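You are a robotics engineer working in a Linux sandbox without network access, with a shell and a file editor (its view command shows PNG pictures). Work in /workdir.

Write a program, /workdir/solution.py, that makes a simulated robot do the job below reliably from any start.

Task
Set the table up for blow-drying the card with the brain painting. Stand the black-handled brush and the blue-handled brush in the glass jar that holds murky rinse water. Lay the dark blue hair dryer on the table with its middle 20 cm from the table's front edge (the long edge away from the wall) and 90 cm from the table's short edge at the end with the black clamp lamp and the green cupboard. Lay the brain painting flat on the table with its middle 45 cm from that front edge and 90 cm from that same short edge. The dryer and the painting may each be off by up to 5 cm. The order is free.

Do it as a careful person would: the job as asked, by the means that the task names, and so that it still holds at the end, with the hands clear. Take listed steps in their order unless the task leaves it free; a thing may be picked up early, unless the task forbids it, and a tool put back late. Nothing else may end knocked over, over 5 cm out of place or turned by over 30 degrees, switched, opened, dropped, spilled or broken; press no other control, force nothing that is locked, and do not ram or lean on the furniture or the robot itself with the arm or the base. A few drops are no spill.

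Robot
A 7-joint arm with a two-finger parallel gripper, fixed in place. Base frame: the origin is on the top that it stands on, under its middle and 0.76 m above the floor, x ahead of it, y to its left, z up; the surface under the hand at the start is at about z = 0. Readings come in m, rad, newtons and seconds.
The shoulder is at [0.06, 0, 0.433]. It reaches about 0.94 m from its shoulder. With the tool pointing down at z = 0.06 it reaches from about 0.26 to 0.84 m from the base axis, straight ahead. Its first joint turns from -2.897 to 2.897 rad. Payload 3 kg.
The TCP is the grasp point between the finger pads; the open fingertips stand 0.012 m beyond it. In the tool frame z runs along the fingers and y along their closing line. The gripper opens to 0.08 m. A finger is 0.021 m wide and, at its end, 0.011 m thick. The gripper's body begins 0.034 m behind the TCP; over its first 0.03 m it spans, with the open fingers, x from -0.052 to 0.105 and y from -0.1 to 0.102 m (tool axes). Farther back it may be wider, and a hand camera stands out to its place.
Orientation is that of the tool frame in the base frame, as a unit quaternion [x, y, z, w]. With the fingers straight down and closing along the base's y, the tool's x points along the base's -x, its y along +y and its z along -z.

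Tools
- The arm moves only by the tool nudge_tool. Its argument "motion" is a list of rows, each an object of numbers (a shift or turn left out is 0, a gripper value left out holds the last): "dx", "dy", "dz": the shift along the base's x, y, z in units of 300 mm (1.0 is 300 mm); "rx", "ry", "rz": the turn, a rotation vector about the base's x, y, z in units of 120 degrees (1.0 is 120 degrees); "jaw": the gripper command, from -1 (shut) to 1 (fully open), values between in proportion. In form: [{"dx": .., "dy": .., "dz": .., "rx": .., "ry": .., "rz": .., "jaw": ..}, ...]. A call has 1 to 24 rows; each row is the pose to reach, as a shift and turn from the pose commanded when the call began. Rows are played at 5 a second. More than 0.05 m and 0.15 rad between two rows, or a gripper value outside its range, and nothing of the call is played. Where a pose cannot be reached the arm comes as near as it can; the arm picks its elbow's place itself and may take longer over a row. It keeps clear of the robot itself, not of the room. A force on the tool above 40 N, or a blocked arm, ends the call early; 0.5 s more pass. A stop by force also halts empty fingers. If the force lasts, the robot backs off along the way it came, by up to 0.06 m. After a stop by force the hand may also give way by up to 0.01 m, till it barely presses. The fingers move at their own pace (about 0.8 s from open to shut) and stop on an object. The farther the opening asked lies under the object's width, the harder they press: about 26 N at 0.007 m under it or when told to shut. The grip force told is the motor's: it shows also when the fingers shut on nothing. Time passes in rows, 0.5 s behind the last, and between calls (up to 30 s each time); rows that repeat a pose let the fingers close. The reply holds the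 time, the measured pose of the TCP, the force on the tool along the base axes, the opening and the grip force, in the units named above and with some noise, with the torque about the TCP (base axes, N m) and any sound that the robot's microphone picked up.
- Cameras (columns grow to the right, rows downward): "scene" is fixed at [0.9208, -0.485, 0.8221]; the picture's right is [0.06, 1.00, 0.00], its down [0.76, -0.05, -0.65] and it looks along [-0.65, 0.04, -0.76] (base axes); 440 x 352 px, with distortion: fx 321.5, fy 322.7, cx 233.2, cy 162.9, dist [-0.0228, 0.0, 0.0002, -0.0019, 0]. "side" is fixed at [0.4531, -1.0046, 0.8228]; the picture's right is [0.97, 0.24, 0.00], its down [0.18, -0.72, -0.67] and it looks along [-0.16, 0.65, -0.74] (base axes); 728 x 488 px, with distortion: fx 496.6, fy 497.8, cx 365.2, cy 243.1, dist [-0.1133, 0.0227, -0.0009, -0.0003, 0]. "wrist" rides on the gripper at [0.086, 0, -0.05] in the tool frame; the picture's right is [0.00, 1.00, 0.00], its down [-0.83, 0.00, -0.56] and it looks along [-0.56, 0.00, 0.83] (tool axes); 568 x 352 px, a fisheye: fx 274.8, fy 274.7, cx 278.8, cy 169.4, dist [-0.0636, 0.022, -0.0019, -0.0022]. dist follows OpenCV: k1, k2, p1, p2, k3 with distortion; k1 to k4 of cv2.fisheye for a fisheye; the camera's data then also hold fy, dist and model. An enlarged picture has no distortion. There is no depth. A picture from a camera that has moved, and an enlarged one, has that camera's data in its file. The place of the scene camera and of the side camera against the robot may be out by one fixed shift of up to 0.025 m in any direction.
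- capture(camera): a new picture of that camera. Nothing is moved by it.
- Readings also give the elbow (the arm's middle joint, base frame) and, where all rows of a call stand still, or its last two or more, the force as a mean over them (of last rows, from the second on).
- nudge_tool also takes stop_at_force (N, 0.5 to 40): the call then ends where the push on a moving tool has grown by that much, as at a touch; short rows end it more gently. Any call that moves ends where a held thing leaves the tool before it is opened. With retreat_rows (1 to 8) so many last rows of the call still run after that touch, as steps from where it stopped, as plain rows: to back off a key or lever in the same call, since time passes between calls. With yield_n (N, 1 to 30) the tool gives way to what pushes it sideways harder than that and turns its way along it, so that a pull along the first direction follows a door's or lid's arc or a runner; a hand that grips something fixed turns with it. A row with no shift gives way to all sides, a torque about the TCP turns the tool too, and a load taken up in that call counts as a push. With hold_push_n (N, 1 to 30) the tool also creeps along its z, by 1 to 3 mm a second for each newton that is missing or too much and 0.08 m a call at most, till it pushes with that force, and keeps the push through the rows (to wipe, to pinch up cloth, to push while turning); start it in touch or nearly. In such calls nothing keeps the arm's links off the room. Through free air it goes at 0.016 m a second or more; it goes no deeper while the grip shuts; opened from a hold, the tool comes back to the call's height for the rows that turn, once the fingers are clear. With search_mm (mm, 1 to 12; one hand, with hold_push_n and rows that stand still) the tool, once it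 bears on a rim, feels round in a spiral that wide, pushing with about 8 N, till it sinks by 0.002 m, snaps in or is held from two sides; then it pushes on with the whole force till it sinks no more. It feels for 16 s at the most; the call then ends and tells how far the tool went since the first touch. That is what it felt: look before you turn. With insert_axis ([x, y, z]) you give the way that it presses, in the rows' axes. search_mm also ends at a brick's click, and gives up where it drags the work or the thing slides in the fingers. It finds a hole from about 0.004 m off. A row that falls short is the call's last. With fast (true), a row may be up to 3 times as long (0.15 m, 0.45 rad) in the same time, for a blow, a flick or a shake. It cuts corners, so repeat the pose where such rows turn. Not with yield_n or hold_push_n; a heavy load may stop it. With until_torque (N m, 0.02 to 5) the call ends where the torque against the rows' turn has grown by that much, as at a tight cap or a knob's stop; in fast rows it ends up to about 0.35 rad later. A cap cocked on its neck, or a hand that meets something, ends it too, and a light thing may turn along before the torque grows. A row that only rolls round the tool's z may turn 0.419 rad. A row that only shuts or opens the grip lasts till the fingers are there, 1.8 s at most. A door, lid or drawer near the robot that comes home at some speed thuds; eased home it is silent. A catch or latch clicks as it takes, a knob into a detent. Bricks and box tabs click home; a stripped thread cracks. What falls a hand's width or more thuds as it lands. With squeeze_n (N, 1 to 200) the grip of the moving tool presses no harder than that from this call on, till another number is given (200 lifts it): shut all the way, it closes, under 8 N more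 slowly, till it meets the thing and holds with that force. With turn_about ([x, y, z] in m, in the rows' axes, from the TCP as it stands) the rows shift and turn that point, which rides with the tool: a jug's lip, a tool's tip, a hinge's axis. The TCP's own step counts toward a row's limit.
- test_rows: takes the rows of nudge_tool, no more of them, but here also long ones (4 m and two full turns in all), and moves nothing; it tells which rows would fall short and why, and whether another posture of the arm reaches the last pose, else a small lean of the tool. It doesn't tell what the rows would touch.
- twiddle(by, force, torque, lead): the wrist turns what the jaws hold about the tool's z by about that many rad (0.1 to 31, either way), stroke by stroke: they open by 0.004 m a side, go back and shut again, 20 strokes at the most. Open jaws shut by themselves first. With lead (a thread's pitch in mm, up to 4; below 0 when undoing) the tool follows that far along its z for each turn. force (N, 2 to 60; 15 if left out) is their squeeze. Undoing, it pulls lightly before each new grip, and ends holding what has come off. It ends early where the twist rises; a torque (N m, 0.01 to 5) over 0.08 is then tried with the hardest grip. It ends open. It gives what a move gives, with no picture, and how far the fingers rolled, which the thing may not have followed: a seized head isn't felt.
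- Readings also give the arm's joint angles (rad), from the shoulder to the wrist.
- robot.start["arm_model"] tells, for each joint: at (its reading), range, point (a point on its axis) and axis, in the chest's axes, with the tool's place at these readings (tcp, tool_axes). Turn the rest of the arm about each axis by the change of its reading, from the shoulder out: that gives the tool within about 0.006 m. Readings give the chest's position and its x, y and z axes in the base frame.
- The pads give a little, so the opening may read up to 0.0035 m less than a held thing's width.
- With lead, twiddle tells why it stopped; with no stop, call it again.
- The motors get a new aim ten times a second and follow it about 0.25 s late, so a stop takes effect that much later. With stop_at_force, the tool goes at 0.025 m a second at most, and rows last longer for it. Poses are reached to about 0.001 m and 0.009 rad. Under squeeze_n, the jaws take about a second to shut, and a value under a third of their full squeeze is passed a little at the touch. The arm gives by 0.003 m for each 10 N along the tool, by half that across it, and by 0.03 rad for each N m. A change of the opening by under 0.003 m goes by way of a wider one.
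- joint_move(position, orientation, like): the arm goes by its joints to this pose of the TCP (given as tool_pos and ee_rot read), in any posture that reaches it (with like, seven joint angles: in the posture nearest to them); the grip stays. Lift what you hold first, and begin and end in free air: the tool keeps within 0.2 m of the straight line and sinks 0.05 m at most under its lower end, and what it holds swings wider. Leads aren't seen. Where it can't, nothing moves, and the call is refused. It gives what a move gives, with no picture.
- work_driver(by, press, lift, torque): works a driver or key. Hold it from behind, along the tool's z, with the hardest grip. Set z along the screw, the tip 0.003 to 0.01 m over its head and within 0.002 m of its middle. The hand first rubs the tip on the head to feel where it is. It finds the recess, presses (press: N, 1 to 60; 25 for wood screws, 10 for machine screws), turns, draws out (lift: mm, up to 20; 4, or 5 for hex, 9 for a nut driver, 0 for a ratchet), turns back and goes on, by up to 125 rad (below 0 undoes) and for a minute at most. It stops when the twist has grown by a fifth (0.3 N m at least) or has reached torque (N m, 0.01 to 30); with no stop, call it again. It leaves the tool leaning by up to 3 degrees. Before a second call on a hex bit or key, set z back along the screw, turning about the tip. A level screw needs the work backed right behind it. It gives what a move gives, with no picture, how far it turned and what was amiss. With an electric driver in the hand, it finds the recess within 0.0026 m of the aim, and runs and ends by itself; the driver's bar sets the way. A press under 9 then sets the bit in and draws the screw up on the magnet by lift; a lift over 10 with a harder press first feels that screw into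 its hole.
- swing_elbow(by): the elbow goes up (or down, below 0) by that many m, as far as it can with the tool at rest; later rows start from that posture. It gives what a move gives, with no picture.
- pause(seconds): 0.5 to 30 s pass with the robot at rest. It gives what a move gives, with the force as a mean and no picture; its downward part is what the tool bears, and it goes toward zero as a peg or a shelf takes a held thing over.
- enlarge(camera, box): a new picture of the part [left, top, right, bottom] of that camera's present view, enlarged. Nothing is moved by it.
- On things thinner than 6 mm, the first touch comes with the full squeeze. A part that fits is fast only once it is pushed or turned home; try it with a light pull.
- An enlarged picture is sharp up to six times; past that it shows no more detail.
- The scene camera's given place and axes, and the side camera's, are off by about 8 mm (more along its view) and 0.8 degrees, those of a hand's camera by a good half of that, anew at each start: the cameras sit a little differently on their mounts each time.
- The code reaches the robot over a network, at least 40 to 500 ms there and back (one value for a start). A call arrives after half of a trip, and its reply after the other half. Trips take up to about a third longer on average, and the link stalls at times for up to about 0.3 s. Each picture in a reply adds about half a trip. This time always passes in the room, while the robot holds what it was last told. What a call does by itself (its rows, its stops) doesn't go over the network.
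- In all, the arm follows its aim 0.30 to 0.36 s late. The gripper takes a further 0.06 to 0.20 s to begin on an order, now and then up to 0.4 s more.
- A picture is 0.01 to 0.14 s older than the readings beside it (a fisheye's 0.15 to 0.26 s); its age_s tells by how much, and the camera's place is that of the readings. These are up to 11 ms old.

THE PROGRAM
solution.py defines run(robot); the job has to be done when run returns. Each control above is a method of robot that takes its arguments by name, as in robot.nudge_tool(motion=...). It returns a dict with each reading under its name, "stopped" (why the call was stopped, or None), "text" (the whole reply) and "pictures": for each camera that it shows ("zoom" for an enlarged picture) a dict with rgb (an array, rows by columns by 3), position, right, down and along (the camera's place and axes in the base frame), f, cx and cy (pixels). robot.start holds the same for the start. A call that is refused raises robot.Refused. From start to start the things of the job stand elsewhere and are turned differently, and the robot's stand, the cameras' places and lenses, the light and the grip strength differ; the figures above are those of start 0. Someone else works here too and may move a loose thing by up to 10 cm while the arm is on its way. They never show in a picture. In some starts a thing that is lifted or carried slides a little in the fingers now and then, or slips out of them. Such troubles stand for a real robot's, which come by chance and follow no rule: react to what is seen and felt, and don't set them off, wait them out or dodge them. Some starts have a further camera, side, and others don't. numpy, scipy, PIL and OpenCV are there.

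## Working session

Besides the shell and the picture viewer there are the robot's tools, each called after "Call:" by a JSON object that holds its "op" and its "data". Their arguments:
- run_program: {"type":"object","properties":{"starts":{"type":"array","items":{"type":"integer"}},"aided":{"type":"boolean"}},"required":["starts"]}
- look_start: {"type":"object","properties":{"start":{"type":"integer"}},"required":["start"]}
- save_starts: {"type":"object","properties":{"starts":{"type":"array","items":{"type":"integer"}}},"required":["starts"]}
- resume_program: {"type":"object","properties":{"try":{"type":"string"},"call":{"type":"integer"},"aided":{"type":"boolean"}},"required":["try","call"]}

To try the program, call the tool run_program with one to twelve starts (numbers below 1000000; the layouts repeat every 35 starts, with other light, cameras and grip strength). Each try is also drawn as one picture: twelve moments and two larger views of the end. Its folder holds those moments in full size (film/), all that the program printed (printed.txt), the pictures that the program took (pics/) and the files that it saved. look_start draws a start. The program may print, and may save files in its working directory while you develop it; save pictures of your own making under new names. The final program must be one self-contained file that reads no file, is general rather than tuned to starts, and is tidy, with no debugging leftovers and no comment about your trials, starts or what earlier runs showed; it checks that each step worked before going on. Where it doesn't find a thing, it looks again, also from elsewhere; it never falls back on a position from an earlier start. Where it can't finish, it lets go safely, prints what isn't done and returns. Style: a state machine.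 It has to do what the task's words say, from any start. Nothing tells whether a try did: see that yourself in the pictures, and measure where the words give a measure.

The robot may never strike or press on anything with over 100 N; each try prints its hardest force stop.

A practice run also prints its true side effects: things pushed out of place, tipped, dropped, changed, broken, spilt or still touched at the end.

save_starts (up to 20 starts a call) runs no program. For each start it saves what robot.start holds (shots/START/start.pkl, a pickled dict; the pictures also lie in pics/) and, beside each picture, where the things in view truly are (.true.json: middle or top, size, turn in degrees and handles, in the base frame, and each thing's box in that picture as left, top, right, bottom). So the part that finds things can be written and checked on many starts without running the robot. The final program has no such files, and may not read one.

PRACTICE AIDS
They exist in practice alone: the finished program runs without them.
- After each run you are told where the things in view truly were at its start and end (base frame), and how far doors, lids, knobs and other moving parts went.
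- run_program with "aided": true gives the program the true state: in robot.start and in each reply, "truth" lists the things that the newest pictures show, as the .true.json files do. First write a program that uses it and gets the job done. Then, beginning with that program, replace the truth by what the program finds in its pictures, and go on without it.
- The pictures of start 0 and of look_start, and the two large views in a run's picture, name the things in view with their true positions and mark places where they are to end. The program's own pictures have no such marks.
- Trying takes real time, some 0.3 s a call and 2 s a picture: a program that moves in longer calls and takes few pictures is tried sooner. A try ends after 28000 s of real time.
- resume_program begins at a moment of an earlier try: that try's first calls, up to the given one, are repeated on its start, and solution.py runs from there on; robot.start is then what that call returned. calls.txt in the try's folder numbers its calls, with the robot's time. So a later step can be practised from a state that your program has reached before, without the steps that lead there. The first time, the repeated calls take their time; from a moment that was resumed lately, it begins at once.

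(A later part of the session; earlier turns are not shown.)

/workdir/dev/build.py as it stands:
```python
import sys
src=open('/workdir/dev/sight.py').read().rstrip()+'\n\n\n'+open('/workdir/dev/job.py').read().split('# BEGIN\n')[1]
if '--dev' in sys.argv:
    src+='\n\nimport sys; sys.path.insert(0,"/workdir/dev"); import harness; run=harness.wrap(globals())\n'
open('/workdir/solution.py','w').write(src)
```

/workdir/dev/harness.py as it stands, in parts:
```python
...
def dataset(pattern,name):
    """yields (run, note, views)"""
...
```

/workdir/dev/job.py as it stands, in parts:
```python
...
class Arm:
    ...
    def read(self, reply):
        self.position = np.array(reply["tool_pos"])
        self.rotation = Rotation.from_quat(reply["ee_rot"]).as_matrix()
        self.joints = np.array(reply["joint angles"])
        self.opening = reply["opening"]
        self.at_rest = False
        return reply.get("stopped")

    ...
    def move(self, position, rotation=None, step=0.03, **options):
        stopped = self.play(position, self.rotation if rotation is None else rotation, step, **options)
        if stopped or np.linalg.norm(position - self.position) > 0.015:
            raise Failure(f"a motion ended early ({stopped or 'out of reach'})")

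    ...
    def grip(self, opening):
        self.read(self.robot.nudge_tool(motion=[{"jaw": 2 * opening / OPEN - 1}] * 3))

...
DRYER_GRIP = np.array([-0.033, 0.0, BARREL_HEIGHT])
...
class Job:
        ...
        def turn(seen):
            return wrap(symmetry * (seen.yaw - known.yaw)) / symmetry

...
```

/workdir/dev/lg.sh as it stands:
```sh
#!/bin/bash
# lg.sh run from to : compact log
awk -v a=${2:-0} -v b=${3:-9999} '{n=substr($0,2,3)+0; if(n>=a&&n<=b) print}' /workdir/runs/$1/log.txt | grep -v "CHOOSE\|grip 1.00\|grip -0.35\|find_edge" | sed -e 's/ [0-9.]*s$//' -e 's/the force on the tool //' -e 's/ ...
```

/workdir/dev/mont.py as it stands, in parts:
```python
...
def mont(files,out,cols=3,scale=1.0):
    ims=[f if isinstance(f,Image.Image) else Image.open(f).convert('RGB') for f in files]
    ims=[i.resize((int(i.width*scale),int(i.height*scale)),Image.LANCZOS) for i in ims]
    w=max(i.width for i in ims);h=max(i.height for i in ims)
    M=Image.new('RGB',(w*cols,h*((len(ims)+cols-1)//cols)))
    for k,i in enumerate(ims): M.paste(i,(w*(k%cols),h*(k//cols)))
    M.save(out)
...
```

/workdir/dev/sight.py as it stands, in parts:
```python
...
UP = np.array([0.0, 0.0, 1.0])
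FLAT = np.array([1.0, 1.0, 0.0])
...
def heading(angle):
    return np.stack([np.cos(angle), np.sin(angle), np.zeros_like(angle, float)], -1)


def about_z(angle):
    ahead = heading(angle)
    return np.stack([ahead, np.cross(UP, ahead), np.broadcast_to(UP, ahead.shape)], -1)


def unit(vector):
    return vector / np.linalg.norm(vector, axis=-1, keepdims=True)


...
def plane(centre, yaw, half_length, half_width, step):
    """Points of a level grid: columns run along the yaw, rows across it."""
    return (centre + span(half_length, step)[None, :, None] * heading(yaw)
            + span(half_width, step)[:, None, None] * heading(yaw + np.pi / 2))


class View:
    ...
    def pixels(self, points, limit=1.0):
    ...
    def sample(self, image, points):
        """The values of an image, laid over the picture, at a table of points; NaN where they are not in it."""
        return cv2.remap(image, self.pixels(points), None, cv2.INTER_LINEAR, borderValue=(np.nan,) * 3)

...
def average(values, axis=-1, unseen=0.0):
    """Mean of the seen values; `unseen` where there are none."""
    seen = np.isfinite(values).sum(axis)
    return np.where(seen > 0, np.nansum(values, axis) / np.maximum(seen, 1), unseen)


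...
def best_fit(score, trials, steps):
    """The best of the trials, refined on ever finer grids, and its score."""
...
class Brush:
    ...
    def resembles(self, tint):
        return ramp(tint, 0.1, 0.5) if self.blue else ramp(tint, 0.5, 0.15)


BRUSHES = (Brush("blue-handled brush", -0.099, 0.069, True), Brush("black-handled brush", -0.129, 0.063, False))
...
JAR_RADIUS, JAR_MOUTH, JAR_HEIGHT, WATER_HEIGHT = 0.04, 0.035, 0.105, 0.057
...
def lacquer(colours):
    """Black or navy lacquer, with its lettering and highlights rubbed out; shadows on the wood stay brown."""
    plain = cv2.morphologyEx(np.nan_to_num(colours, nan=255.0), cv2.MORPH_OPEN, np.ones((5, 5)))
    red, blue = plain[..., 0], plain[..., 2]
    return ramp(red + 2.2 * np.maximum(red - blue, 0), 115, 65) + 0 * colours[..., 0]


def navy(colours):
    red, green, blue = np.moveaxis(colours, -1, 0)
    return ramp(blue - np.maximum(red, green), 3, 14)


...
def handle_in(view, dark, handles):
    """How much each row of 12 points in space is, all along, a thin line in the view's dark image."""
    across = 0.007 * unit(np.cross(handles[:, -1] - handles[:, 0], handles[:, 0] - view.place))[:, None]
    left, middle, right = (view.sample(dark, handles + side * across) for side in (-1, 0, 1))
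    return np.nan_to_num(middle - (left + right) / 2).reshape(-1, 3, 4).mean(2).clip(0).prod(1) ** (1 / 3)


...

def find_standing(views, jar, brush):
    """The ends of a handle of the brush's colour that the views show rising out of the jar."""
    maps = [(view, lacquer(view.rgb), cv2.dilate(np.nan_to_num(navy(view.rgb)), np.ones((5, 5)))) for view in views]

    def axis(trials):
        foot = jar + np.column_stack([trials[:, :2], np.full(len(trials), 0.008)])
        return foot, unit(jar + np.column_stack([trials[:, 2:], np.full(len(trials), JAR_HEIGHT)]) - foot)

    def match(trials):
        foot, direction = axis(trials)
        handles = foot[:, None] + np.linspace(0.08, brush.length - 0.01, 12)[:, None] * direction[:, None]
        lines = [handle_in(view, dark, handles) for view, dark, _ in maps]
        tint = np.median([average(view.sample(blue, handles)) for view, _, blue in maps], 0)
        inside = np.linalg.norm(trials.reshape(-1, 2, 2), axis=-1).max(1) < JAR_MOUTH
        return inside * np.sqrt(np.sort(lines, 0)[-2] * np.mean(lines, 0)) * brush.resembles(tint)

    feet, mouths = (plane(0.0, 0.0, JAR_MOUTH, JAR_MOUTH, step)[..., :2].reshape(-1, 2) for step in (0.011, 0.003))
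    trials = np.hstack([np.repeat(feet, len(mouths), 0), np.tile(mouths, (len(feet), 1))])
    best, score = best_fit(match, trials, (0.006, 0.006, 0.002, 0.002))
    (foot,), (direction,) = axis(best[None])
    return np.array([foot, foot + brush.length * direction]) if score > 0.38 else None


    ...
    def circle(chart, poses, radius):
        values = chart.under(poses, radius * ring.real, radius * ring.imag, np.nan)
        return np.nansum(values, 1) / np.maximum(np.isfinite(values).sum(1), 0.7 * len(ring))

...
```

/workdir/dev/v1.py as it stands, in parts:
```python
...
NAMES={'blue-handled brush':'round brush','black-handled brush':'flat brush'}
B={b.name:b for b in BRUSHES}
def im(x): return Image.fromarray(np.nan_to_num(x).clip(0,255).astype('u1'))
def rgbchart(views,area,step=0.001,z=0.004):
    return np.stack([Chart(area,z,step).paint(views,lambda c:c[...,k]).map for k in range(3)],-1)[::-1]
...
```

View /workdir/tmp/a.png

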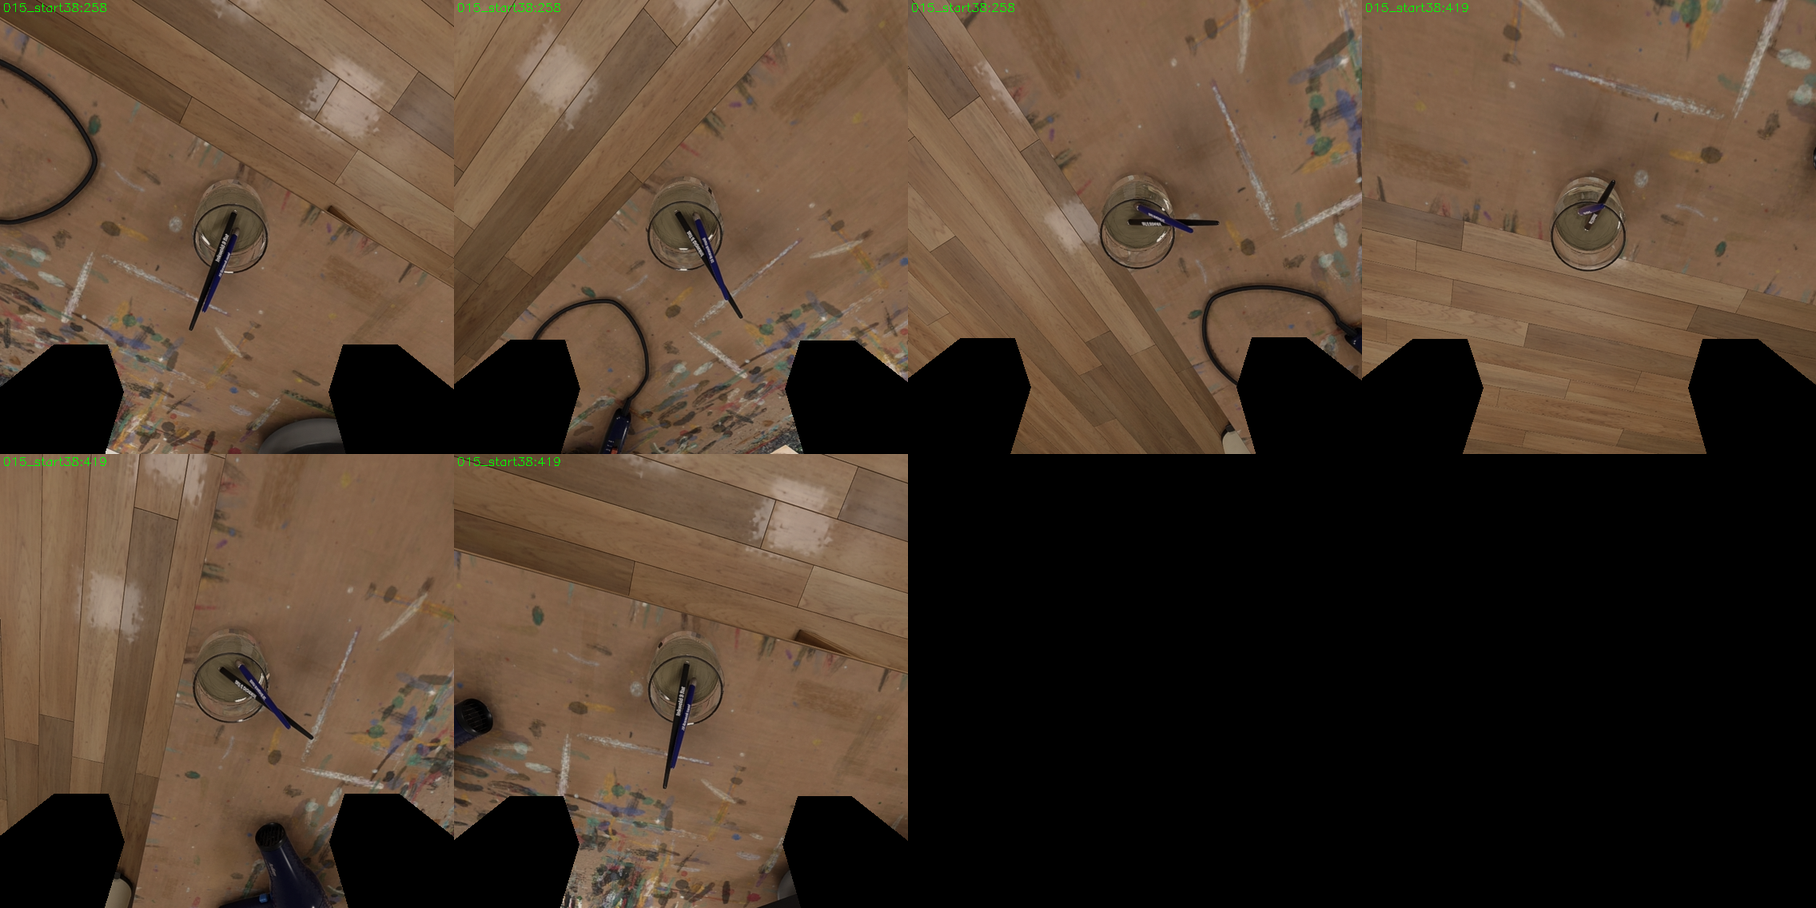

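```bash
cd /workdir; cat dev/v1.py; cat > dev/s1.py <<'EOF'
# margins of find_standing variants
from v1 import *
import sight,pickle,itertools
def variant(views,jar,brush,mode):
    maps=[]
    for v in views:
        dark=lacquer(v.rgb); bl=np.nan_to_num(navy(v.rgb))
        maps.append((v,dark,cv2.dilate(bl,np.ones((mode[0],)*2)) if mode[0] else cv2.GaussianBlur(bl,(0,0),1.0)))
    def axis(trials):
        foot = jar + np.column_stack([trials[:, :2], np.full(len(trials), 0.008)])
        return foot, unit(jar + np.column_stack([trials[:, 2:], np.full(len(trials), JAR_HEIGHT)]) - foot)
    def match(trials):
        foot, direction = axis(trials)
        handles = foot[:, None] + np.linspace(0.08, brush.length - 0.01, 12)[:, None] * direction[:, None]
        lines = [handle_in(view, dark, handles) for view, dark, _ in maps]
        t=np.array([view.sample(blue, handles) for view, _, blue in maps])
        if mode[1]=='med': tint=np.median(average(t),0)
        elif mode[1]=='min': tint=np.min(average(t),0)
        elif mode[1]=='pt': tint=average(np.min(np.nan_to_num(t,nan=1),0))
        inside = np.linalg.norm(trials.reshape(-1, 2, 2), axis=-1).max(1) < JAR_MOUTH
        if len(trials)==1: variant.info=(tint[0],np.array(lines)[:,0])
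        return inside * np.sqrt(np.sort(lines, 0)[-2] * np.mean(lines, 0)) * brush.resembles(tint)
    feet, mouths = (plane(0.0, 0.0, JAR_MOUTH, JAR_MOUTH, step)[..., :2].reshape(-1, 2) for step in (0.011, 0.003))
    trials = np.hstack([np.repeat(feet, len(mouths), 0), np.tile(mouths, (len(feet), 1))])
    best, score = best_fit(match, trials, (0.006, 0.006, 0.002, 0.002))
    return score
modes=[(5,'med'),(5,'min'),(5,'pt'),(3,'med'),(3,'pt'),(0,'med')]
res={}
for pat in sys.argv[1:]:
  for r,n,vs in harness.dataset(pat,'find_standing'):
    b=B[n['args'][0]]; t=n['truth'].get(NAMES[b.name])
    if not t: continue
    st=t['centre'][2]>0.05; other=[n['truth'].get(NAMES[o.name]) for o in BRUSHES if o is not b][0]
    if not st and not(other and other['centre'][2]>0.05): continue
    res.setdefault((b.name[:5],st,len(vs)),[]).append([variant(vs,n['area'],b,m) for m in modes])
print(modes)
for k,v in sorted(res.items()):
    v=np.array(v); print(k,len(v),'\n',np.round((np.sort(v,0) if k[1] else -np.sort(-v,0))[:3],2))
EOF
cd dev; time python3 s1.py '015*' '014*'
```

```text
import sys; sys.path.insert(0,'/workdir/dev')
from sight import *; import harness,mont
from PIL import Image
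NAMES={'blue-handled brush':'round brush','black-handled brush':'flat brush'}
B={b.name:b for b in BRUSHES}
def im(x): return Image.fromarray(np.nan_to_num(x).clip(0,255).astype('u1'))
def rgbchart(views,area,step=0.001,z=0.004):
    return np.stack([Chart(area,z,step).paint(views,lambda c:c[...,k]).map for k in range(3)],-1)[::-1]
if __name__=='__main__':
    out=[]
    for run,n,vs in harness.dataset('011_start2','find_brush'):
        if n['args'][0].startswith('black') and not n['held'] and n['call']<100:
            c=np.array(n['truth']['flat brush']['centre'])
            out.append(im(rgbchart(vs,(c+[0.03,0.05,0],0.785,0.22,0.15),0.0006)))
            if len(vs)==1: out.append(im(vs[0].rgb))
    mont.mont(out,'/workdir/tmp/a.png',2)
[(5, 'med'), (5, 'min'), (5, 'pt'), (3, 'med'), (3, 'pt'), (0, 'med')]
('black', False, 2) 2 
 [[0.   0.   0.12 0.06 0.37 0.42]
 [0.   0.   0.   0.   0.18 0.4 ]]
('black', False, 3) 3 
 [[0.04 0.8  0.8  0.14 0.86 0.48]
 [0.   0.73 0.73 0.06 0.81 0.43]
 [0.   0.6  0.6  0.02 0.62 0.4 ]]
('black', True, 2) 28 
 [[0.22 0.65 0.66 0.47 0.69 0.66]
 [0.26 0.66 0.68 0.47 0.7  0.68]
 [0.31 0.69 0.69 0.49 0.7  0.69]]
('black', True, 3) 19 
 [[0.41 0.71 0.71 0.49 0.72 0.62]
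 [0.46 0.72 0.72 0.62 0.72 0.71]
 [0.53 0.72 0.72 0.63 0.73 0.71]]
('blue-', False, 2) 13 
 [[0. 0. 0. 0. 0. 0.]
 [0. 0. 0. 0. 0. 0.]
 [0. 0. 0. 0. 0. 0.]]
('blue-', False, 3) 6 
 [[0. 0. 0. 0. 0. 0.]
 [0. 0. 0. 0. 0. 0.]
 [0. 0. 0. 0. 0. 0.]]
('blue-', True, 2) 17 
 [[0.74 0.74 0.73 0.74 0.67 0.68]
 [0.79 0.76 0.74 0.74 0.68 0.68]
 [0.79 0.79 0.76 0.74 0.71 0.71]]
('blue-', True, 3) 16 
 [[0.44 0.24 0.   0.41 0.   0.07]
 [0.71 0.71 0.71 0.71 0.71 0.7 ]
 [0.72 0.72 0.72 0.71 0.71 0.71]]
real	8m37.976s
user	8m29.553s
sys	0m0.533s
```

```bash
cd /workdir; cat > dev/ed.py <<'EOF'
class F:
    def __init__(s,p): s.p='/workdir/dev/'+p; s.t=open(s.p).read()
    def __call__(s,a,b,n=1):
        assert s.t.count(a)==n,(a,s.t.count(a)); s.t=s.t.replace(a,b); return s
    def between(s,a,b,new):
        i=s.t.index(a); k=s.t.index(b,i); s.t=s.t[:i]+new+s.t[k:]; return s
    def save(s): open(s.p,'w').write(s.t)
EOF
cd dev; python3 - <<'EOF'
from ed import F
s=F('sight.py')
s('navy(view.rgb)), np.ones((5, 5)))','navy(view.rgb)), np.ones((3, 3)))')
s('if score > 0.38 else None','if score > 0.3 else None').save()
j=F('job.py')
j('''        if abs(roll) < np.radians(15):
            arm.grip(0.003)
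        arm.move(arm.position + path.positions[4] - path.positions[2], step=0.006, hold_push_n=3)
''','''        pinched = abs(roll) < np.radians(15)
        if pinched:
            arm.grip(0.003)
        arm.move(arm.position + (0.004 if pinched else 0.001) * UP)
        arm.move(arm.position + path.positions[4] - path.positions[2], step=0.008)
''')
j('''        start, end = seen.place + about_z(seen.yaw) @ DRYER_GRIP * FLAT, end + about_z(seen.yaw + turn) @ DRYER_GRIP * FLAT
        share = np.array([0.0, *np.linspace(0, 1, 7), 1.0])
        turns = share * turn[:, None]
        places = (start + share[:, None] * (end - start)[:, None] - about_z(seen.yaw + turns) @ DRYER_GRIP * FLAT
                  + np.outer(lift, [0, *[1] * 7, 0])[..., None] * UP)
''','''        start, end = seen.place + about_z(seen.yaw) @ DRYER_GRIP * FLAT, end + about_z(seen.yaw + turn) @ DRYER_GRIP * FLAT
        outward = start - self.kinematics.pivots[0] * FLAT
        drawn = start - np.clip(np.linalg.norm(outward) - EASY_REACH, 0.0, 0.06) * unit(outward)
        track = [np.tile(start, (len(end), 1)), *(np.linspace(drawn, end, 7) + lift[:, None] * UP), end]
        turns = np.outer(turn, [0.0, *np.linspace(0, 1, 7), 1.0])
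        places = np.stack(track, 1) - about_z(seen.yaw + turns) @ DRYER_GRIP * FLAT
''')
j('''LIMB_RADIUS = 0.07
''','''LIMB_RADIUS, EASY_REACH = 0.07, 0.78
''')
j('''"""Down to the grip, up, across, down and away."""''','''"""Down to the grip, up and in from the edge of the arm's reach, across, down and away."""''')
j.save()
EOF
python3 p1.py 3 7 17 20 23 24; cd ..; python3 dev/build.py --dev
```

```text
3 blue f1 t10 s0 e56 b130 l15 d18 r3; blac f0 t10 s0 e45 b130 l15 d18 r3; dry h-45 t121 lean23 up5; card 5s
7 blue f1 t10 s0 e45 b95 l5 d18 r3; blac f1 t10 s0 e45 b95 l5 d18 r3; dry h15 t1 lean25 up5; card 4s
17 blue f1 t10 s0 e45 b135 l15 d18 r3; blac f0 t10 s0 e45 b120 l15 d18 r3; dry h15 t3 lean28 up5; card 3s
20 blue f0 t10 s0 e45 b133 l15 d18 r3; blac f0 t10 s0 e45 b133 l15 d18 r3; dry h15 t8 lean34 up5; card 4s
23 blac f0 t10 s0 e45 b121 l15 d18 r3; FETCH blue [5. 1.] t-10 r0 x0; blue f1 t10 s0 e45 b133 l5 d35 r5; dry h-90 t81 lean34 up5; card 7s
24 blue f1 t10 s0 e45 b96 l5 d18 r5; blac f1 t10 s0 e45 b96 l5 d18 r3; dry h-75 t98 lean25 up5; card 4s
```

Call:
{"op": "run_program", "data": {"starts": [6,8,9,11,12,13,14,15], "aided": true}}

```text
start 6: the program ran to its end; ended at 411 s after 240 calls; force stops 0; side effects: none; picture: runs/016_start6/film.png
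truly, at the start (base frame, m): flat brush middle [0.368, -0.551, 0.004], turned -45.0 degrees; rinse water jar middle [0.158, -0.564, 0.053], turned -156.0 degrees; round brush middle [0.263, -0.725, 0.004], turned -140.0 degrees; hair dryer middle [0.589, -0.516, 0.046], turned 47.0 degrees; work table front strip top [0.265, -0.654, 0.0], turned -45.0 degrees; brain painting middle [0.553, -0.32, 0.001]; paint-stained table middle top [0.439, -0.368, 0.0], turned -45.0 degrees
truly, at the end (base frame, m): flat brush middle [0.145, -0.575, 0.087], turned 61.0 degrees; rinse water jar middle [0.158, -0.564, 0.053], turned -156.0 degrees; round brush middle [0.171, -0.577, 0.082], turned 131.0 degrees; hair dryer middle [0.394, -0.677, 0.046], turned 38.0 degrees; work table front strip top [0.265, -0.654, 0.0], turned -45.0 degrees; brain painting middle [0.567, -0.497, 0.001]; paint-stained table middle top [0.439, -0.368, 0.0], turned -45.0 degrees; cool shot button middle [0.411, -0.648, 0.031], slid to -0.0 (shut 0.0, open 0.004); dryer filter lid middle [0.439, -0.552, 0.047], turned to -0.0 degrees (shut 0.0, open 110.0); dryer speed switch middle [0.445, -0.654, 0.045], slid to -0.0 (shut 0.0, open 0.016); dryer heat switch middle [0.461, -0.667, 0.041], slid to 0.016 (shut 0.0, open 0.016)
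truly, parts that move: dryer filter lid turns from 0 (shut) to 110 (open) degrees: -0 at the start, -0 to -0 on the way, -0 at the end; cool shot button slides from 0 (shut) to 4 (open) mm: -0 at the start, -0 to -0 on the way, -0 at the end; dryer speed switch slides from 0 (shut) to 16 (open) mm: -0 at the start, -0 to -0 on the way, -0 at the end; black lamp head turns from -25 (shut) to 40 (open) degrees: -0 at the start, -0 to -0 on the way, -0 at the end; dryer heat switch slides from 0 (shut) to 16 (open) mm: 16 at the start, 16 to 16 on the way, 16 at the end; white lamp head turns from -25 (shut) to 40 (open) degrees: -0 at the start, -0 to -0 on the way, -0 at the end
Done.

start 8: the program ran to its end; ended at 426 s after 235 calls; force stops 0; side effects: none; picture: runs/016_start8/film.png
truly, at the start (base frame, m): flat brush middle [0.396, -0.338, 0.004], turned -1.0 degrees; rinse water jar middle [-0.01, -0.477, 0.053], turned -101.0 degrees; round brush middle [0.371, -0.704, 0.004], turned -32.0 degrees; hair dryer middle [0.493, -0.567, 0.046], turned 34.0 degrees; work table front strip top [0.265, -0.654, 0.0], turned -45.0 degrees; brain painting middle [0.553, -0.32, 0.001]; paint-stained table middle top [0.439, -0.368, 0.0], turned -45.0 degrees; black lamp head middle [0.442, -0.039, 0.422], turned to -0.0 degrees (shut -25.0, open 40.0); indigo paint pan middle [0.516, -0.128, 0.008], turned -43.0 degrees; violet paint pan middle [0.534, -0.144, 0.008], turned -43.0 degrees; sap green paint pan middle [0.552, -0.161, 0.008], turned -43.0 degrees; burnt sienna paint pan middle [0.57, -0.178, 0.008], turned -43.0 degrees; dryer filter lid middle [0.547, -0.446, 0.047], turned to -0.0 degrees (shut 0.0, open 110.0); speckled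 paint box middle [0.561, -0.165, 0.009], turned -43.0 degrees; lamp black paint pan middle [0.588, -0.195, 0.008], turned -43.0 degrees; blank card middle [0.392, -0.074, 0.0]
truly, at the end (base frame, m): flat brush middle [0.009, -0.461, 0.096], turned -176.0 degrees; rinse water jar middle [-0.01, -0.477, 0.053], turned -101.0 degrees; round brush middle [0.009, -0.471, 0.084], turned -163.0 degrees; hair dryer middle [0.393, -0.683, 0.046], turned 34.0 degrees; work table front strip top [0.265, -0.654, 0.0], turned -45.0 degrees; brain painting middle [0.567, -0.502, 0.001]; paint-stained table middle top [0.439, -0.368, 0.0], turned -45.0 degrees
truly, parts that move: black lamp head turns from -25 (shut) to 40 (open) degrees: -0 at the start, -0 to -0 on the way, -0 at the end; dryer filter lid turns from 0 (shut) to 110 (open) degrees: -0 at the start, -0 to -0 on the way, -0 at the end; dryer speed switch slides from 0 (shut) to 16 (open) mm: -0 at the start, -0 to -0 on the way, -0 at the end; dryer heat switch slides from 0 (shut) to 16 (open) mm: 16 at the start, 16 to 16 on the way, 16 at the end; cool shot button slides from 0 (shut) to 4 (open) mm: -0 at the start, -0 to -0 on the way, -0 at the end; white lamp head turns from -25 (shut) to 40 (open) degrees: -0 at the start, -0 to -0 on the way, -0 at the end
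Done.

start 9: the program ran to its end; ended at 458 s after 297 calls; force stops 0; side effects: none; picture: runs/016_start9/film.png
truly, at the start (base frame, m): flat brush middle [0.259, -0.392, 0.004], turned 110.0 degrees; rinse water jar middle [0.098, -0.53, 0.053], turned -71.0 degrees; round brush middle [0.27, -0.573, 0.004], turned -48.0 degrees; hair dryer middle [0.588, -0.481, 0.051], turned 100.0 degrees; work table front strip top [0.265, -0.654, 0.0], turned -45.0 degrees; brain painting middle [0.552, -0.317, 0.001]; paint-stained table middle top [0.439, -0.368, 0.0], turned -45.0 degrees
truly, at the end (base frame, m): flat brush middle [0.122, -0.533, 0.094], turned -161.0 degrees; rinse water jar middle [0.098, -0.53, 0.053], turned -71.0 degrees; round brush middle [0.117, -0.526, 0.083], turned -168.0 degrees; hair dryer middle [0.385, -0.688, 0.052], turned 46.0 degrees; work table front strip top [0.265, -0.654, 0.0], turned -45.0 degrees; brain painting middle [0.568, -0.495, 0.001]; paint-stained table middle top [0.439, -0.368, 0.0], turned -45.0 degrees; dryer filter lid middle [0.411, -0.557, 0.048], turned to -0.0 degrees (shut 0.0, open 110.0); cool shot button middle [0.398, -0.657, 0.035], slid to -0.0 (shut 0.0, open 0.004); dryer speed switch middle [0.432, -0.657, 0.052], slid to -0.0 (shut 0.0, open 0.016)
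truly, parts that move: dryer filter lid turns from 0 (shut) to 110 (open) degrees: -0 at the start, -0 to -0 on the way, -0 at the end; cool shot button slides from 0 (shut) to 4 (open) mm: -0 at the start, -0 to -0 on the way, -0 at the end; black lamp head turns from -25 (shut) to 40 (open) degrees: -0 at the start, -0 to -0 on the way, -0 at the end; dryer speed switch slides from 0 (shut) to 16 (open) mm: -0 at the start, -0 to -0 on the way, -0 at the end; dryer heat switch slides from 0 (shut) to 16 (open) mm: 16 at the start, 16 to 16 on the way, 16 at the end
GRASP_DRYER: the fingers have not closed on the dryer's waist
Done.

start 11: the program ran to its end; ended at 658 s after 410 calls; force stops 0; side effects: none; picture: runs/016_start11/film.png
truly, at the start (base frame, m): flat brush middle [0.39, -0.564, 0.004], turned -28.0 degrees; rinse water jar middle [0.052, -0.39, 0.053], turned 49.0 degrees; round brush middle [0.128, -0.597, 0.004], turned 52.0 degrees; hair dryer middle [0.533, -0.433, 0.046], turned -124.0 degrees; work table front strip top [0.265, -0.654, 0.0], turned -45.0 degrees; brain painting middle [0.553, -0.32, 0.001]; paint-stained table middle top [0.439, -0.368, 0.0], turned -45.0 degrees; dryer filter lid middle [0.529, -0.566, 0.047], turned to -0.0 degrees (shut 0.0, open 110.0)
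truly, at the end (base frame, m): flat brush middle [0.425, -0.712, 0.004], turned -33.0 degrees; rinse water jar middle [0.052, -0.39, 0.053], turned 49.0 degrees; round brush middle [0.056, -0.371, 0.082], turned -104.0 degrees; hair dryer middle [0.399, -0.678, 0.046], turned 34.0 degrees; work table front strip top [0.265, -0.654, 0.0], turned -45.0 degrees; brain painting middle [0.565, -0.499, 0.001]; paint-stained table middle top [0.439, -0.368, 0.0], turned -45.0 degrees
truly, parts that move: dryer filter lid turns from 0 (shut) to 110 (open) degrees: -0 at the start, -0 to -0 on the way, -0 at the end; black lamp head turns from -25 (shut) to 40 (open) degrees: -0 at the start, -0 to -0 on the way, -0 at the end; dryer heat switch slides from 0 (shut) to 16 (open) mm: 16 at the start, 16 to 16 on the way, 16 at the end; dryer speed switch slides from 0 (shut) to 16 (open) mm: -0 at the start, -0 to -0 on the way, -0 at the end; cool shot button slides from 0 (shut) to 4 (open) mm: -0 at the start, -0 to -0 on the way, -0 at the end; white lamp head turns from -25 (shut) to 40 (open) degrees: -0 at the start, -0 to -0 on the way, -0 at the end
GRASP_BRUSH: the fingers have not closed on the blue-handled brush
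FETCH_BRUSH: the black-handled brush has not come along
Done.

start 12: the program ran to its end; ended at 583 s after 356 calls; force stops 0; side effects: none; picture: runs/016_start12/film.png
truly, at the start (base frame, m): flat brush middle [0.368, -0.551, 0.004], turned -45.0 degrees; rinse water jar middle [0.012, -0.351, 0.053], turned 62.0 degrees; round brush middle [0.224, -0.445, 0.004], turned 97.0 degrees; hair dryer middle [0.543, -0.482, 0.046], turned -26.0 degrees; work table front strip top [0.265, -0.654, 0.0], turned -45.0 degrees; brain painting middle [0.553, -0.32, 0.001]; paint-stained table middle top [0.439, -0.368, 0.0], turned -45.0 degrees; black lamp head middle [0.442, -0.039, 0.422], turned to -0.0 degrees (shut -25.0, open 40.0); blank card middle [0.392, -0.074, 0.0]; indigo paint pan middle [0.516, -0.128, 0.008], turned -43.0 degrees; violet paint pan middle [0.534, -0.144, 0.008], turned -43.0 degrees; sap green paint pan middle [0.552, -0.161, 0.008], turned -43.0 degrees; speckled paint box middle [0.561, -0.165, 0.009], turned -43.0 degrees; burnt sienna paint pan middle [0.57, -0.178, 0.008], turned -43.0 degrees; cobalt blue paint pan middle [0.54, -0.102, 0.008], turned -43.0 degrees; magenta paint pan middle [0.558, -0.118, 0.008], turned -43.0 degrees
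truly, at the end (base frame, m): flat brush middle [0.03, -0.347, 0.089], turned -139.0 degrees; rinse water jar middle [0.012, -0.351, 0.053], turned 62.0 degrees; round brush middle [0.027, -0.339, 0.082], turned -143.0 degrees; hair dryer middle [0.394, -0.679, 0.046], turned 20.0 degrees; work table front strip top [0.265, -0.654, 0.0], turned -45.0 degrees; brain painting middle [0.562, -0.497, 0.001]; paint-stained table middle top [0.439, -0.368, 0.0], turned -45.0 degrees
truly, parts that move: black lamp head turns from -25 (shut) to 40 (open) degrees: -0 at the start, -0 to -0 on the way, -0 at the end; dryer speed switch slides from 0 (shut) to 16 (open) mm: -0 at the start, -0 to -0 on the way, -0 at the end; cool shot button slides from 0 (shut) to 4 (open) mm: -0 at the start, -0 to -0 on the way, -0 at the end; dryer heat switch slides from 0 (shut) to 16 (open) mm: 16 at the start, 16 to 16 on the way, 16 at the end; dryer filter lid turns from 0 (shut) to 110 (open) degrees: -0 at the start, -0 to -0 on the way, -0 at the end; white lamp head turns from -25 (shut) to 40 (open) degrees: -0 at the start, -0 to -0 on the way, -0 at the end
STAND_BRUSH: a motion ended early (the held thing left the tool; the commanded pose is now the measured one)
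GRASP_BRUSH: the fingers have not closed on the black-handled brush
Done.

start 13: the program ran to its end; ended at 444 s after 242 calls; force stops 0; side effects: none; picture: runs/016_start13/film.png
truly, at the start (base frame, m): flat brush middle [0.287, -0.457, 0.004], turned -29.0 degrees; rinse water jar middle [-0.008, -0.388, 0.053], turned -29.0 degrees; round brush middle [0.32, -0.612, 0.004], turned -70.0 degrees; hair dryer middle [0.532, -0.442, 0.071], turned 123.0 degrees; work table front strip top [0.265, -0.654, 0.0], turned -45.0 degrees; brain painting middle [0.557, -0.319, 0.001]; paint-stained table middle top [0.439, -0.368, 0.0], turned -45.0 degrees; black lamp head middle [0.442, -0.039, 0.422], turned to -0.0 degrees (shut -25.0, open 40.0); dryer heat switch middle [0.528, -0.375, 0.078], slid to 0.016 (shut 0.0, open 0.016); dryer speed switch middle [0.513, -0.389, 0.074], slid to 0.0 (shut 0.0, open 0.016); dryer filter lid middle [0.415, -0.383, 0.047], turned to -0.0 degrees (shut 0.0, open 110.0); cool shot button middle [0.509, -0.419, 0.052], slid to -0.0 (shut 0.0, open 0.004); indigo paint pan middle [0.516, -0.128, 0.008], turned -43.0 degrees; violet paint pan middle [0.534, -0.144, 0.008], turned -43.0 degrees; sap green paint pan middle [0.552, -0.161, 0.008], turned -43.0 degrees; burnt sienna paint pan middle [0.57, -0.178, 0.008], turned -43.0 degrees
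truly, at the end (base frame, m): flat brush middle [-0.022, -0.38, 0.087], turned -21.0 degrees; rinse water jar middle [-0.008, -0.388, 0.053], turned -29.0 degrees; round brush middle [-0.026, -0.386, 0.082], turned -2.0 degrees; hair dryer middle [0.387, -0.678, 0.071], turned 49.0 degrees; work table front strip top [0.265, -0.654, 0.0], turned -45.0 degrees; brain painting middle [0.564, -0.498, 0.001]; paint-stained table middle top [0.439, -0.368, 0.0], turned -45.0 degrees
truly, parts that move: black lamp head turns from -25 (shut) to 40 (open) degrees: -0 at the start, -0 to -0 on the way, -0 at the end; dryer heat switch slides from 0 (shut) to 16 (open) mm: 16 at the start, 16 to 16 on the way, 16 at the end; dryer speed switch slides from 0 (shut) to 16 (open) mm: 0 at the start, 0 to 0 on the way, 0 at the end; dryer filter lid turns from 0 (shut) to 110 (open) degrees: -0 at the start, -0 to -0 on the way, -0 at the end; cool shot button slides from 0 (shut) to 4 (open) mm: -0 at the start, -0 to -0 on the way, -0 at the end; white lamp head turns from -25 (shut) to 40 (open) degrees: -0 at the start, -0 to -0 on the way, -0 at the end
Done.

start 14: the program ran to its end; ended at 528 s after 298 calls; force stops 0; side effects: none; picture: runs/016_start14/film.png
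truly, at the start (base frame, m): flat brush middle [0.333, -0.412, 0.004], turned -26.0 degrees; rinse water jar middle [0.176, -0.474, 0.053], turned 6.0 degrees; round brush middle [0.217, -0.643, 0.004], turned 75.0 degrees; hair dryer middle [0.595, -0.534, 0.046], turned 129.0 degrees; work table front strip top [0.265, -0.654, 0.0], turned -45.0 degrees; brain painting middle [0.553, -0.32, 0.001]; paint-stained table middle top [0.439, -0.368, 0.0], turned -45.0 degrees; black lamp head middle [0.442, -0.039, 0.422], turned to -0.0 degrees (shut -25.0, open 40.0)
truly, at the end (base frame, m): flat brush middle [0.191, -0.464, 0.087], turned -117.0 degrees; rinse water jar middle [0.176, -0.474, 0.053], turned 6.0 degrees; round brush middle [0.181, -0.465, 0.076], turned -121.0 degrees; hair dryer middle [0.397, -0.678, 0.046], turned 52.0 degrees; work table front strip top [0.265, -0.654, 0.0], turned -45.0 degrees; brain painting middle [0.569, -0.493, 0.001]; paint-stained table middle top [0.439, -0.368, 0.0], turned -45.0 degrees; dryer filter lid middle [0.41, -0.545, 0.047], turned to -0.0 degrees (shut 0.0, open 110.0); dryer speed switch middle [0.441, -0.643, 0.045], slid to -0.0 (shut 0.0, open 0.016); dryer heat switch middle [0.459, -0.652, 0.041], slid to 0.016 (shut 0.0, open 0.016)
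truly, parts that move: black lamp head turns from -25 (shut) to 40 (open) degrees: -0 at the start, -0 to -0 on the way, -0 at the end; dryer filter lid turns from 0 (shut) to 110 (open) degrees: -0 at the start, -0 to -0 on the way, -0 at the end; dryer speed switch slides from 0 (shut) to 16 (open) mm: -0 at the start, -0 to -0 on the way, -0 at the end; dryer heat switch slides from 0 (shut) to 16 (open) mm: 16 at the start, 16 to 16 on the way, 16 at the end; white lamp head turns from -25 (shut) to 40 (open) degrees: -0 at the start, -0 to -0 on the way, -0 at the end; cool shot button slides from 0 (shut) to 4 (open) mm: -0 at the start, -0 to -0 on the way, -0 at the end
GRASP_BRUSH: the fingers have not closed on the blue-handled brush
Done.

start 15: the program ran to its end; ended at 593 s after 313 calls; force stops 0; side effects: none; picture: runs/016_start15/film.png
truly, at the start (base frame, m): flat brush middle [0.287, -0.352, 0.004], turned -68.0 degrees; rinse water jar middle [0.118, -0.614, 0.053], turned 37.0 degrees; round brush middle [0.331, -0.663, 0.004], turned -111.0 degrees; hair dryer middle [0.575, -0.552, 0.046], turned 97.0 degrees; work table front strip top [0.265, -0.654, 0.0], turned -45.0 degrees; brain painting middle [0.553, -0.32, 0.001]; paint-stained table middle top [0.439, -0.368, 0.0], turned -45.0 degrees
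truly, at the end (base frame, m): flat brush middle [0.135, -0.621, 0.087], turned 134.0 degrees; rinse water jar middle [0.118, -0.614, 0.053], turned 37.0 degrees; round brush middle [0.125, -0.622, 0.076], turned 134.0 degrees; hair dryer middle [0.391, -0.683, 0.046], turned 36.0 degrees; work table front strip top [0.265, -0.654, 0.0], turned -45.0 degrees; brain painting middle [0.565, -0.5, 0.001]; paint-stained table middle top [0.439, -0.368, 0.0], turned -45.0 degrees; cool shot button middle [0.409, -0.654, 0.031], slid to -0.0 (shut 0.0, open 0.004); dryer filter lid middle [0.439, -0.559, 0.047], turned to -0.0 degrees (shut 0.0, open 110.0); dryer speed switch middle [0.442, -0.661, 0.045], slid to -0.0 (shut 0.0, open 0.016)
truly, parts that move: dryer filter lid turns from 0 (shut) to 110 (open) degrees: -0 at the start, -0 to -0 on the way, -0 at the end; cool shot button slides from 0 (shut) to 4 (open) mm: -0 at the start, -0 to -0 on the way, -0 at the end; dryer speed switch slides from 0 (shut) to 16 (open) mm: -0 at the start, -0 to -0 on the way, -0 at the end; dryer heat switch slides from 0 (shut) to 16 (open) mm: 16 at the start, 16 to 16 on the way, 16 at the end; white lamp head turns from -25 (shut) to 40 (open) degrees: -0 at the start, -0 to -0 on the way, -0 at the end; black lamp head turns from -25 (shut) to 40 (open) degrees: -0 at the start, -0 to -0 on the way, -0 at the end
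LAY_DRYER: a motion ended early (stopped in row 6: the held thing left the tool; the commanded pose is now the measured one)
Done.
```

```bash
cd /workdir; dev/lg.sh 016_start11 50 | grep -v "card\|dryer 10\|jar 10\|jar 3\|stop: row"; python3 -c "
from PIL import Image
i=Image.open('runs/016_start11/film.png'); print(i.size)"
```

```text
[ 66 88] standing blue- 3 0.00 NONE 
[ 66 88] standing black 3 0.00 NONE 
[ 66 88] brush blue- 5 0.84 err [-3 -1 0]
[ 66 88] brush black 5 0.68 err [-3 1 0]
[ 66 88] GRASP_BRUSH blue [0. 0.175 0. 0.045]
[ 70 103] brush blue- 1 0.98 err [ 0 0 -1]
[ 75 117] grip -1.00 -> 0.0001
[ 75 117] PRINT GRASP_BRUSH: the fingers have not closed on the blue
[ 75 117] RECOVER 
[ 79 126] SURVEY 
[120 180] standing blue- 3 0.00 NONE 
[120 180] standing black 3 0.00 NONE 
[120 180] brush blue- 5 0.68 err [-2 -1 0]
[120 180] brush black 5 0.69 err [-5 2 -1]
[120 180] GRASP_BRUSH blue [1. 0.175 0. 0.036]
[123 196] brush blue- 1 0.96 err [-2 -1 0]
[128 210] grip -1.00 -> 0.0048
[129 213] STAND_BRUSH blue 
[137 226] jar 1 0.82 err [0 0]
[137 226] held 1.00 swing 0 true-believed [3. 1. 2.] open 0.0051
[140 233] jar 1 0.61 err [0 1]
[156 257] standing blue- 3 0.99 err [0 0 3]
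[156 257] standing black 3 0.29 NONE 
[156 257] FETCH_BRUSH black [ 0. 0. 0.175 0.314 -0.05 ]
[160 268] brush black 1 0.55 err [ 0 -1 -1]
[162 273] grip -0.55 -> 0.0179
[165 283] grip -0.70 -> 0.0118
[167 285] grip -0.82 -> 0.0071
[171 292] grip -0.70 -> 0.0122
[211 348] standing blue- 3 0.99 err [0 0 3]
[211 348] standing black 3 0.28 NONE 
[211 348] brush black 5 0.77 err [-3 1 0]
[211 348] PRINT FETCH_BRUSH: the black has not come along
[211 348] RECOVER 
[213 356] SURVEY 
[246 392] dryer 14 0.52 err [-2 -2 -1]
[246 392] jar 14 0.70 err [ 0 -1]
[259 415] standing blue- 3 0.99 err [-1 2 4]
[259 415] standing black 3 0.32 err [-333 214 96]
[259 415] GRASP_DRYER [ 5 36]
[263 424] dryer 1 0.52 err [ 1 0 -2]
[266 436] grip -1.00 -> 0.0639
[267 438] LAY_DRYER 
[273 456] SURVEY 
[313 510] standing blue- 3 1.00 err [-2 -1 2]
[313 510] standing black 3 0.27 NONE 
[313 510] brush black 5 0.39 NONE 
[313 510] SURVEY 
[347 554] dryer 14 0.62 err [2 4 1]
[347 554] jar 14 0.69 err [-1 -1]
[360 576] standing blue- 3 0.99 err [0 1 3]
[360 576] standing black 3 0.72 err [-371 344 96]
[360 576] SLIDE_CARD [3.927 0. ]
[372 606] SURVEY 
[410 657] standing blue- 3 0.99 err [-1 -1 3]
[410 657] standing black 3 0.72 err [-371 342 95]
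[410 657] PRINT Done.
[410 657] END real
(1280, 1000)
```

```bash
cd /workdir/dev; python3 - <<'EOF'
from v1 import *
import job
out=[]
for r,n,vs in harness.dataset('016_start11','find_standing'):
    if n['args'][0].startswith('black') and n['call'] in(259,410):
        e=find_standing(vs,n['area'],BRUSHES[1])
        for v in vs:
            x=np.nan_to_num(v.rgb).clip(0,255).astype('u1').copy()
            for p in v.pixels(np.linspace(*e,12)[None])[0]: cv2.circle(x,tuple(int(a) for a in p),1,(0,255,0),-1)
            out.append(Image.fromarray(x[120:400,140:420]).resize((420,420)))
for r,n,vs in harness.dataset('016_start11','find_brush'):
    if n['args'][0].startswith('black') and n['call'] in(120,211,313):
        c,y,_,_=n['area']; out.append(im(rgbchart(vs,(c+0.12*heading(y),y,0.26,0.26),0.00125)))
mont.mont(out,'/workdir/tmp/a.png',3)
EOF
```

```text
(no output)
```

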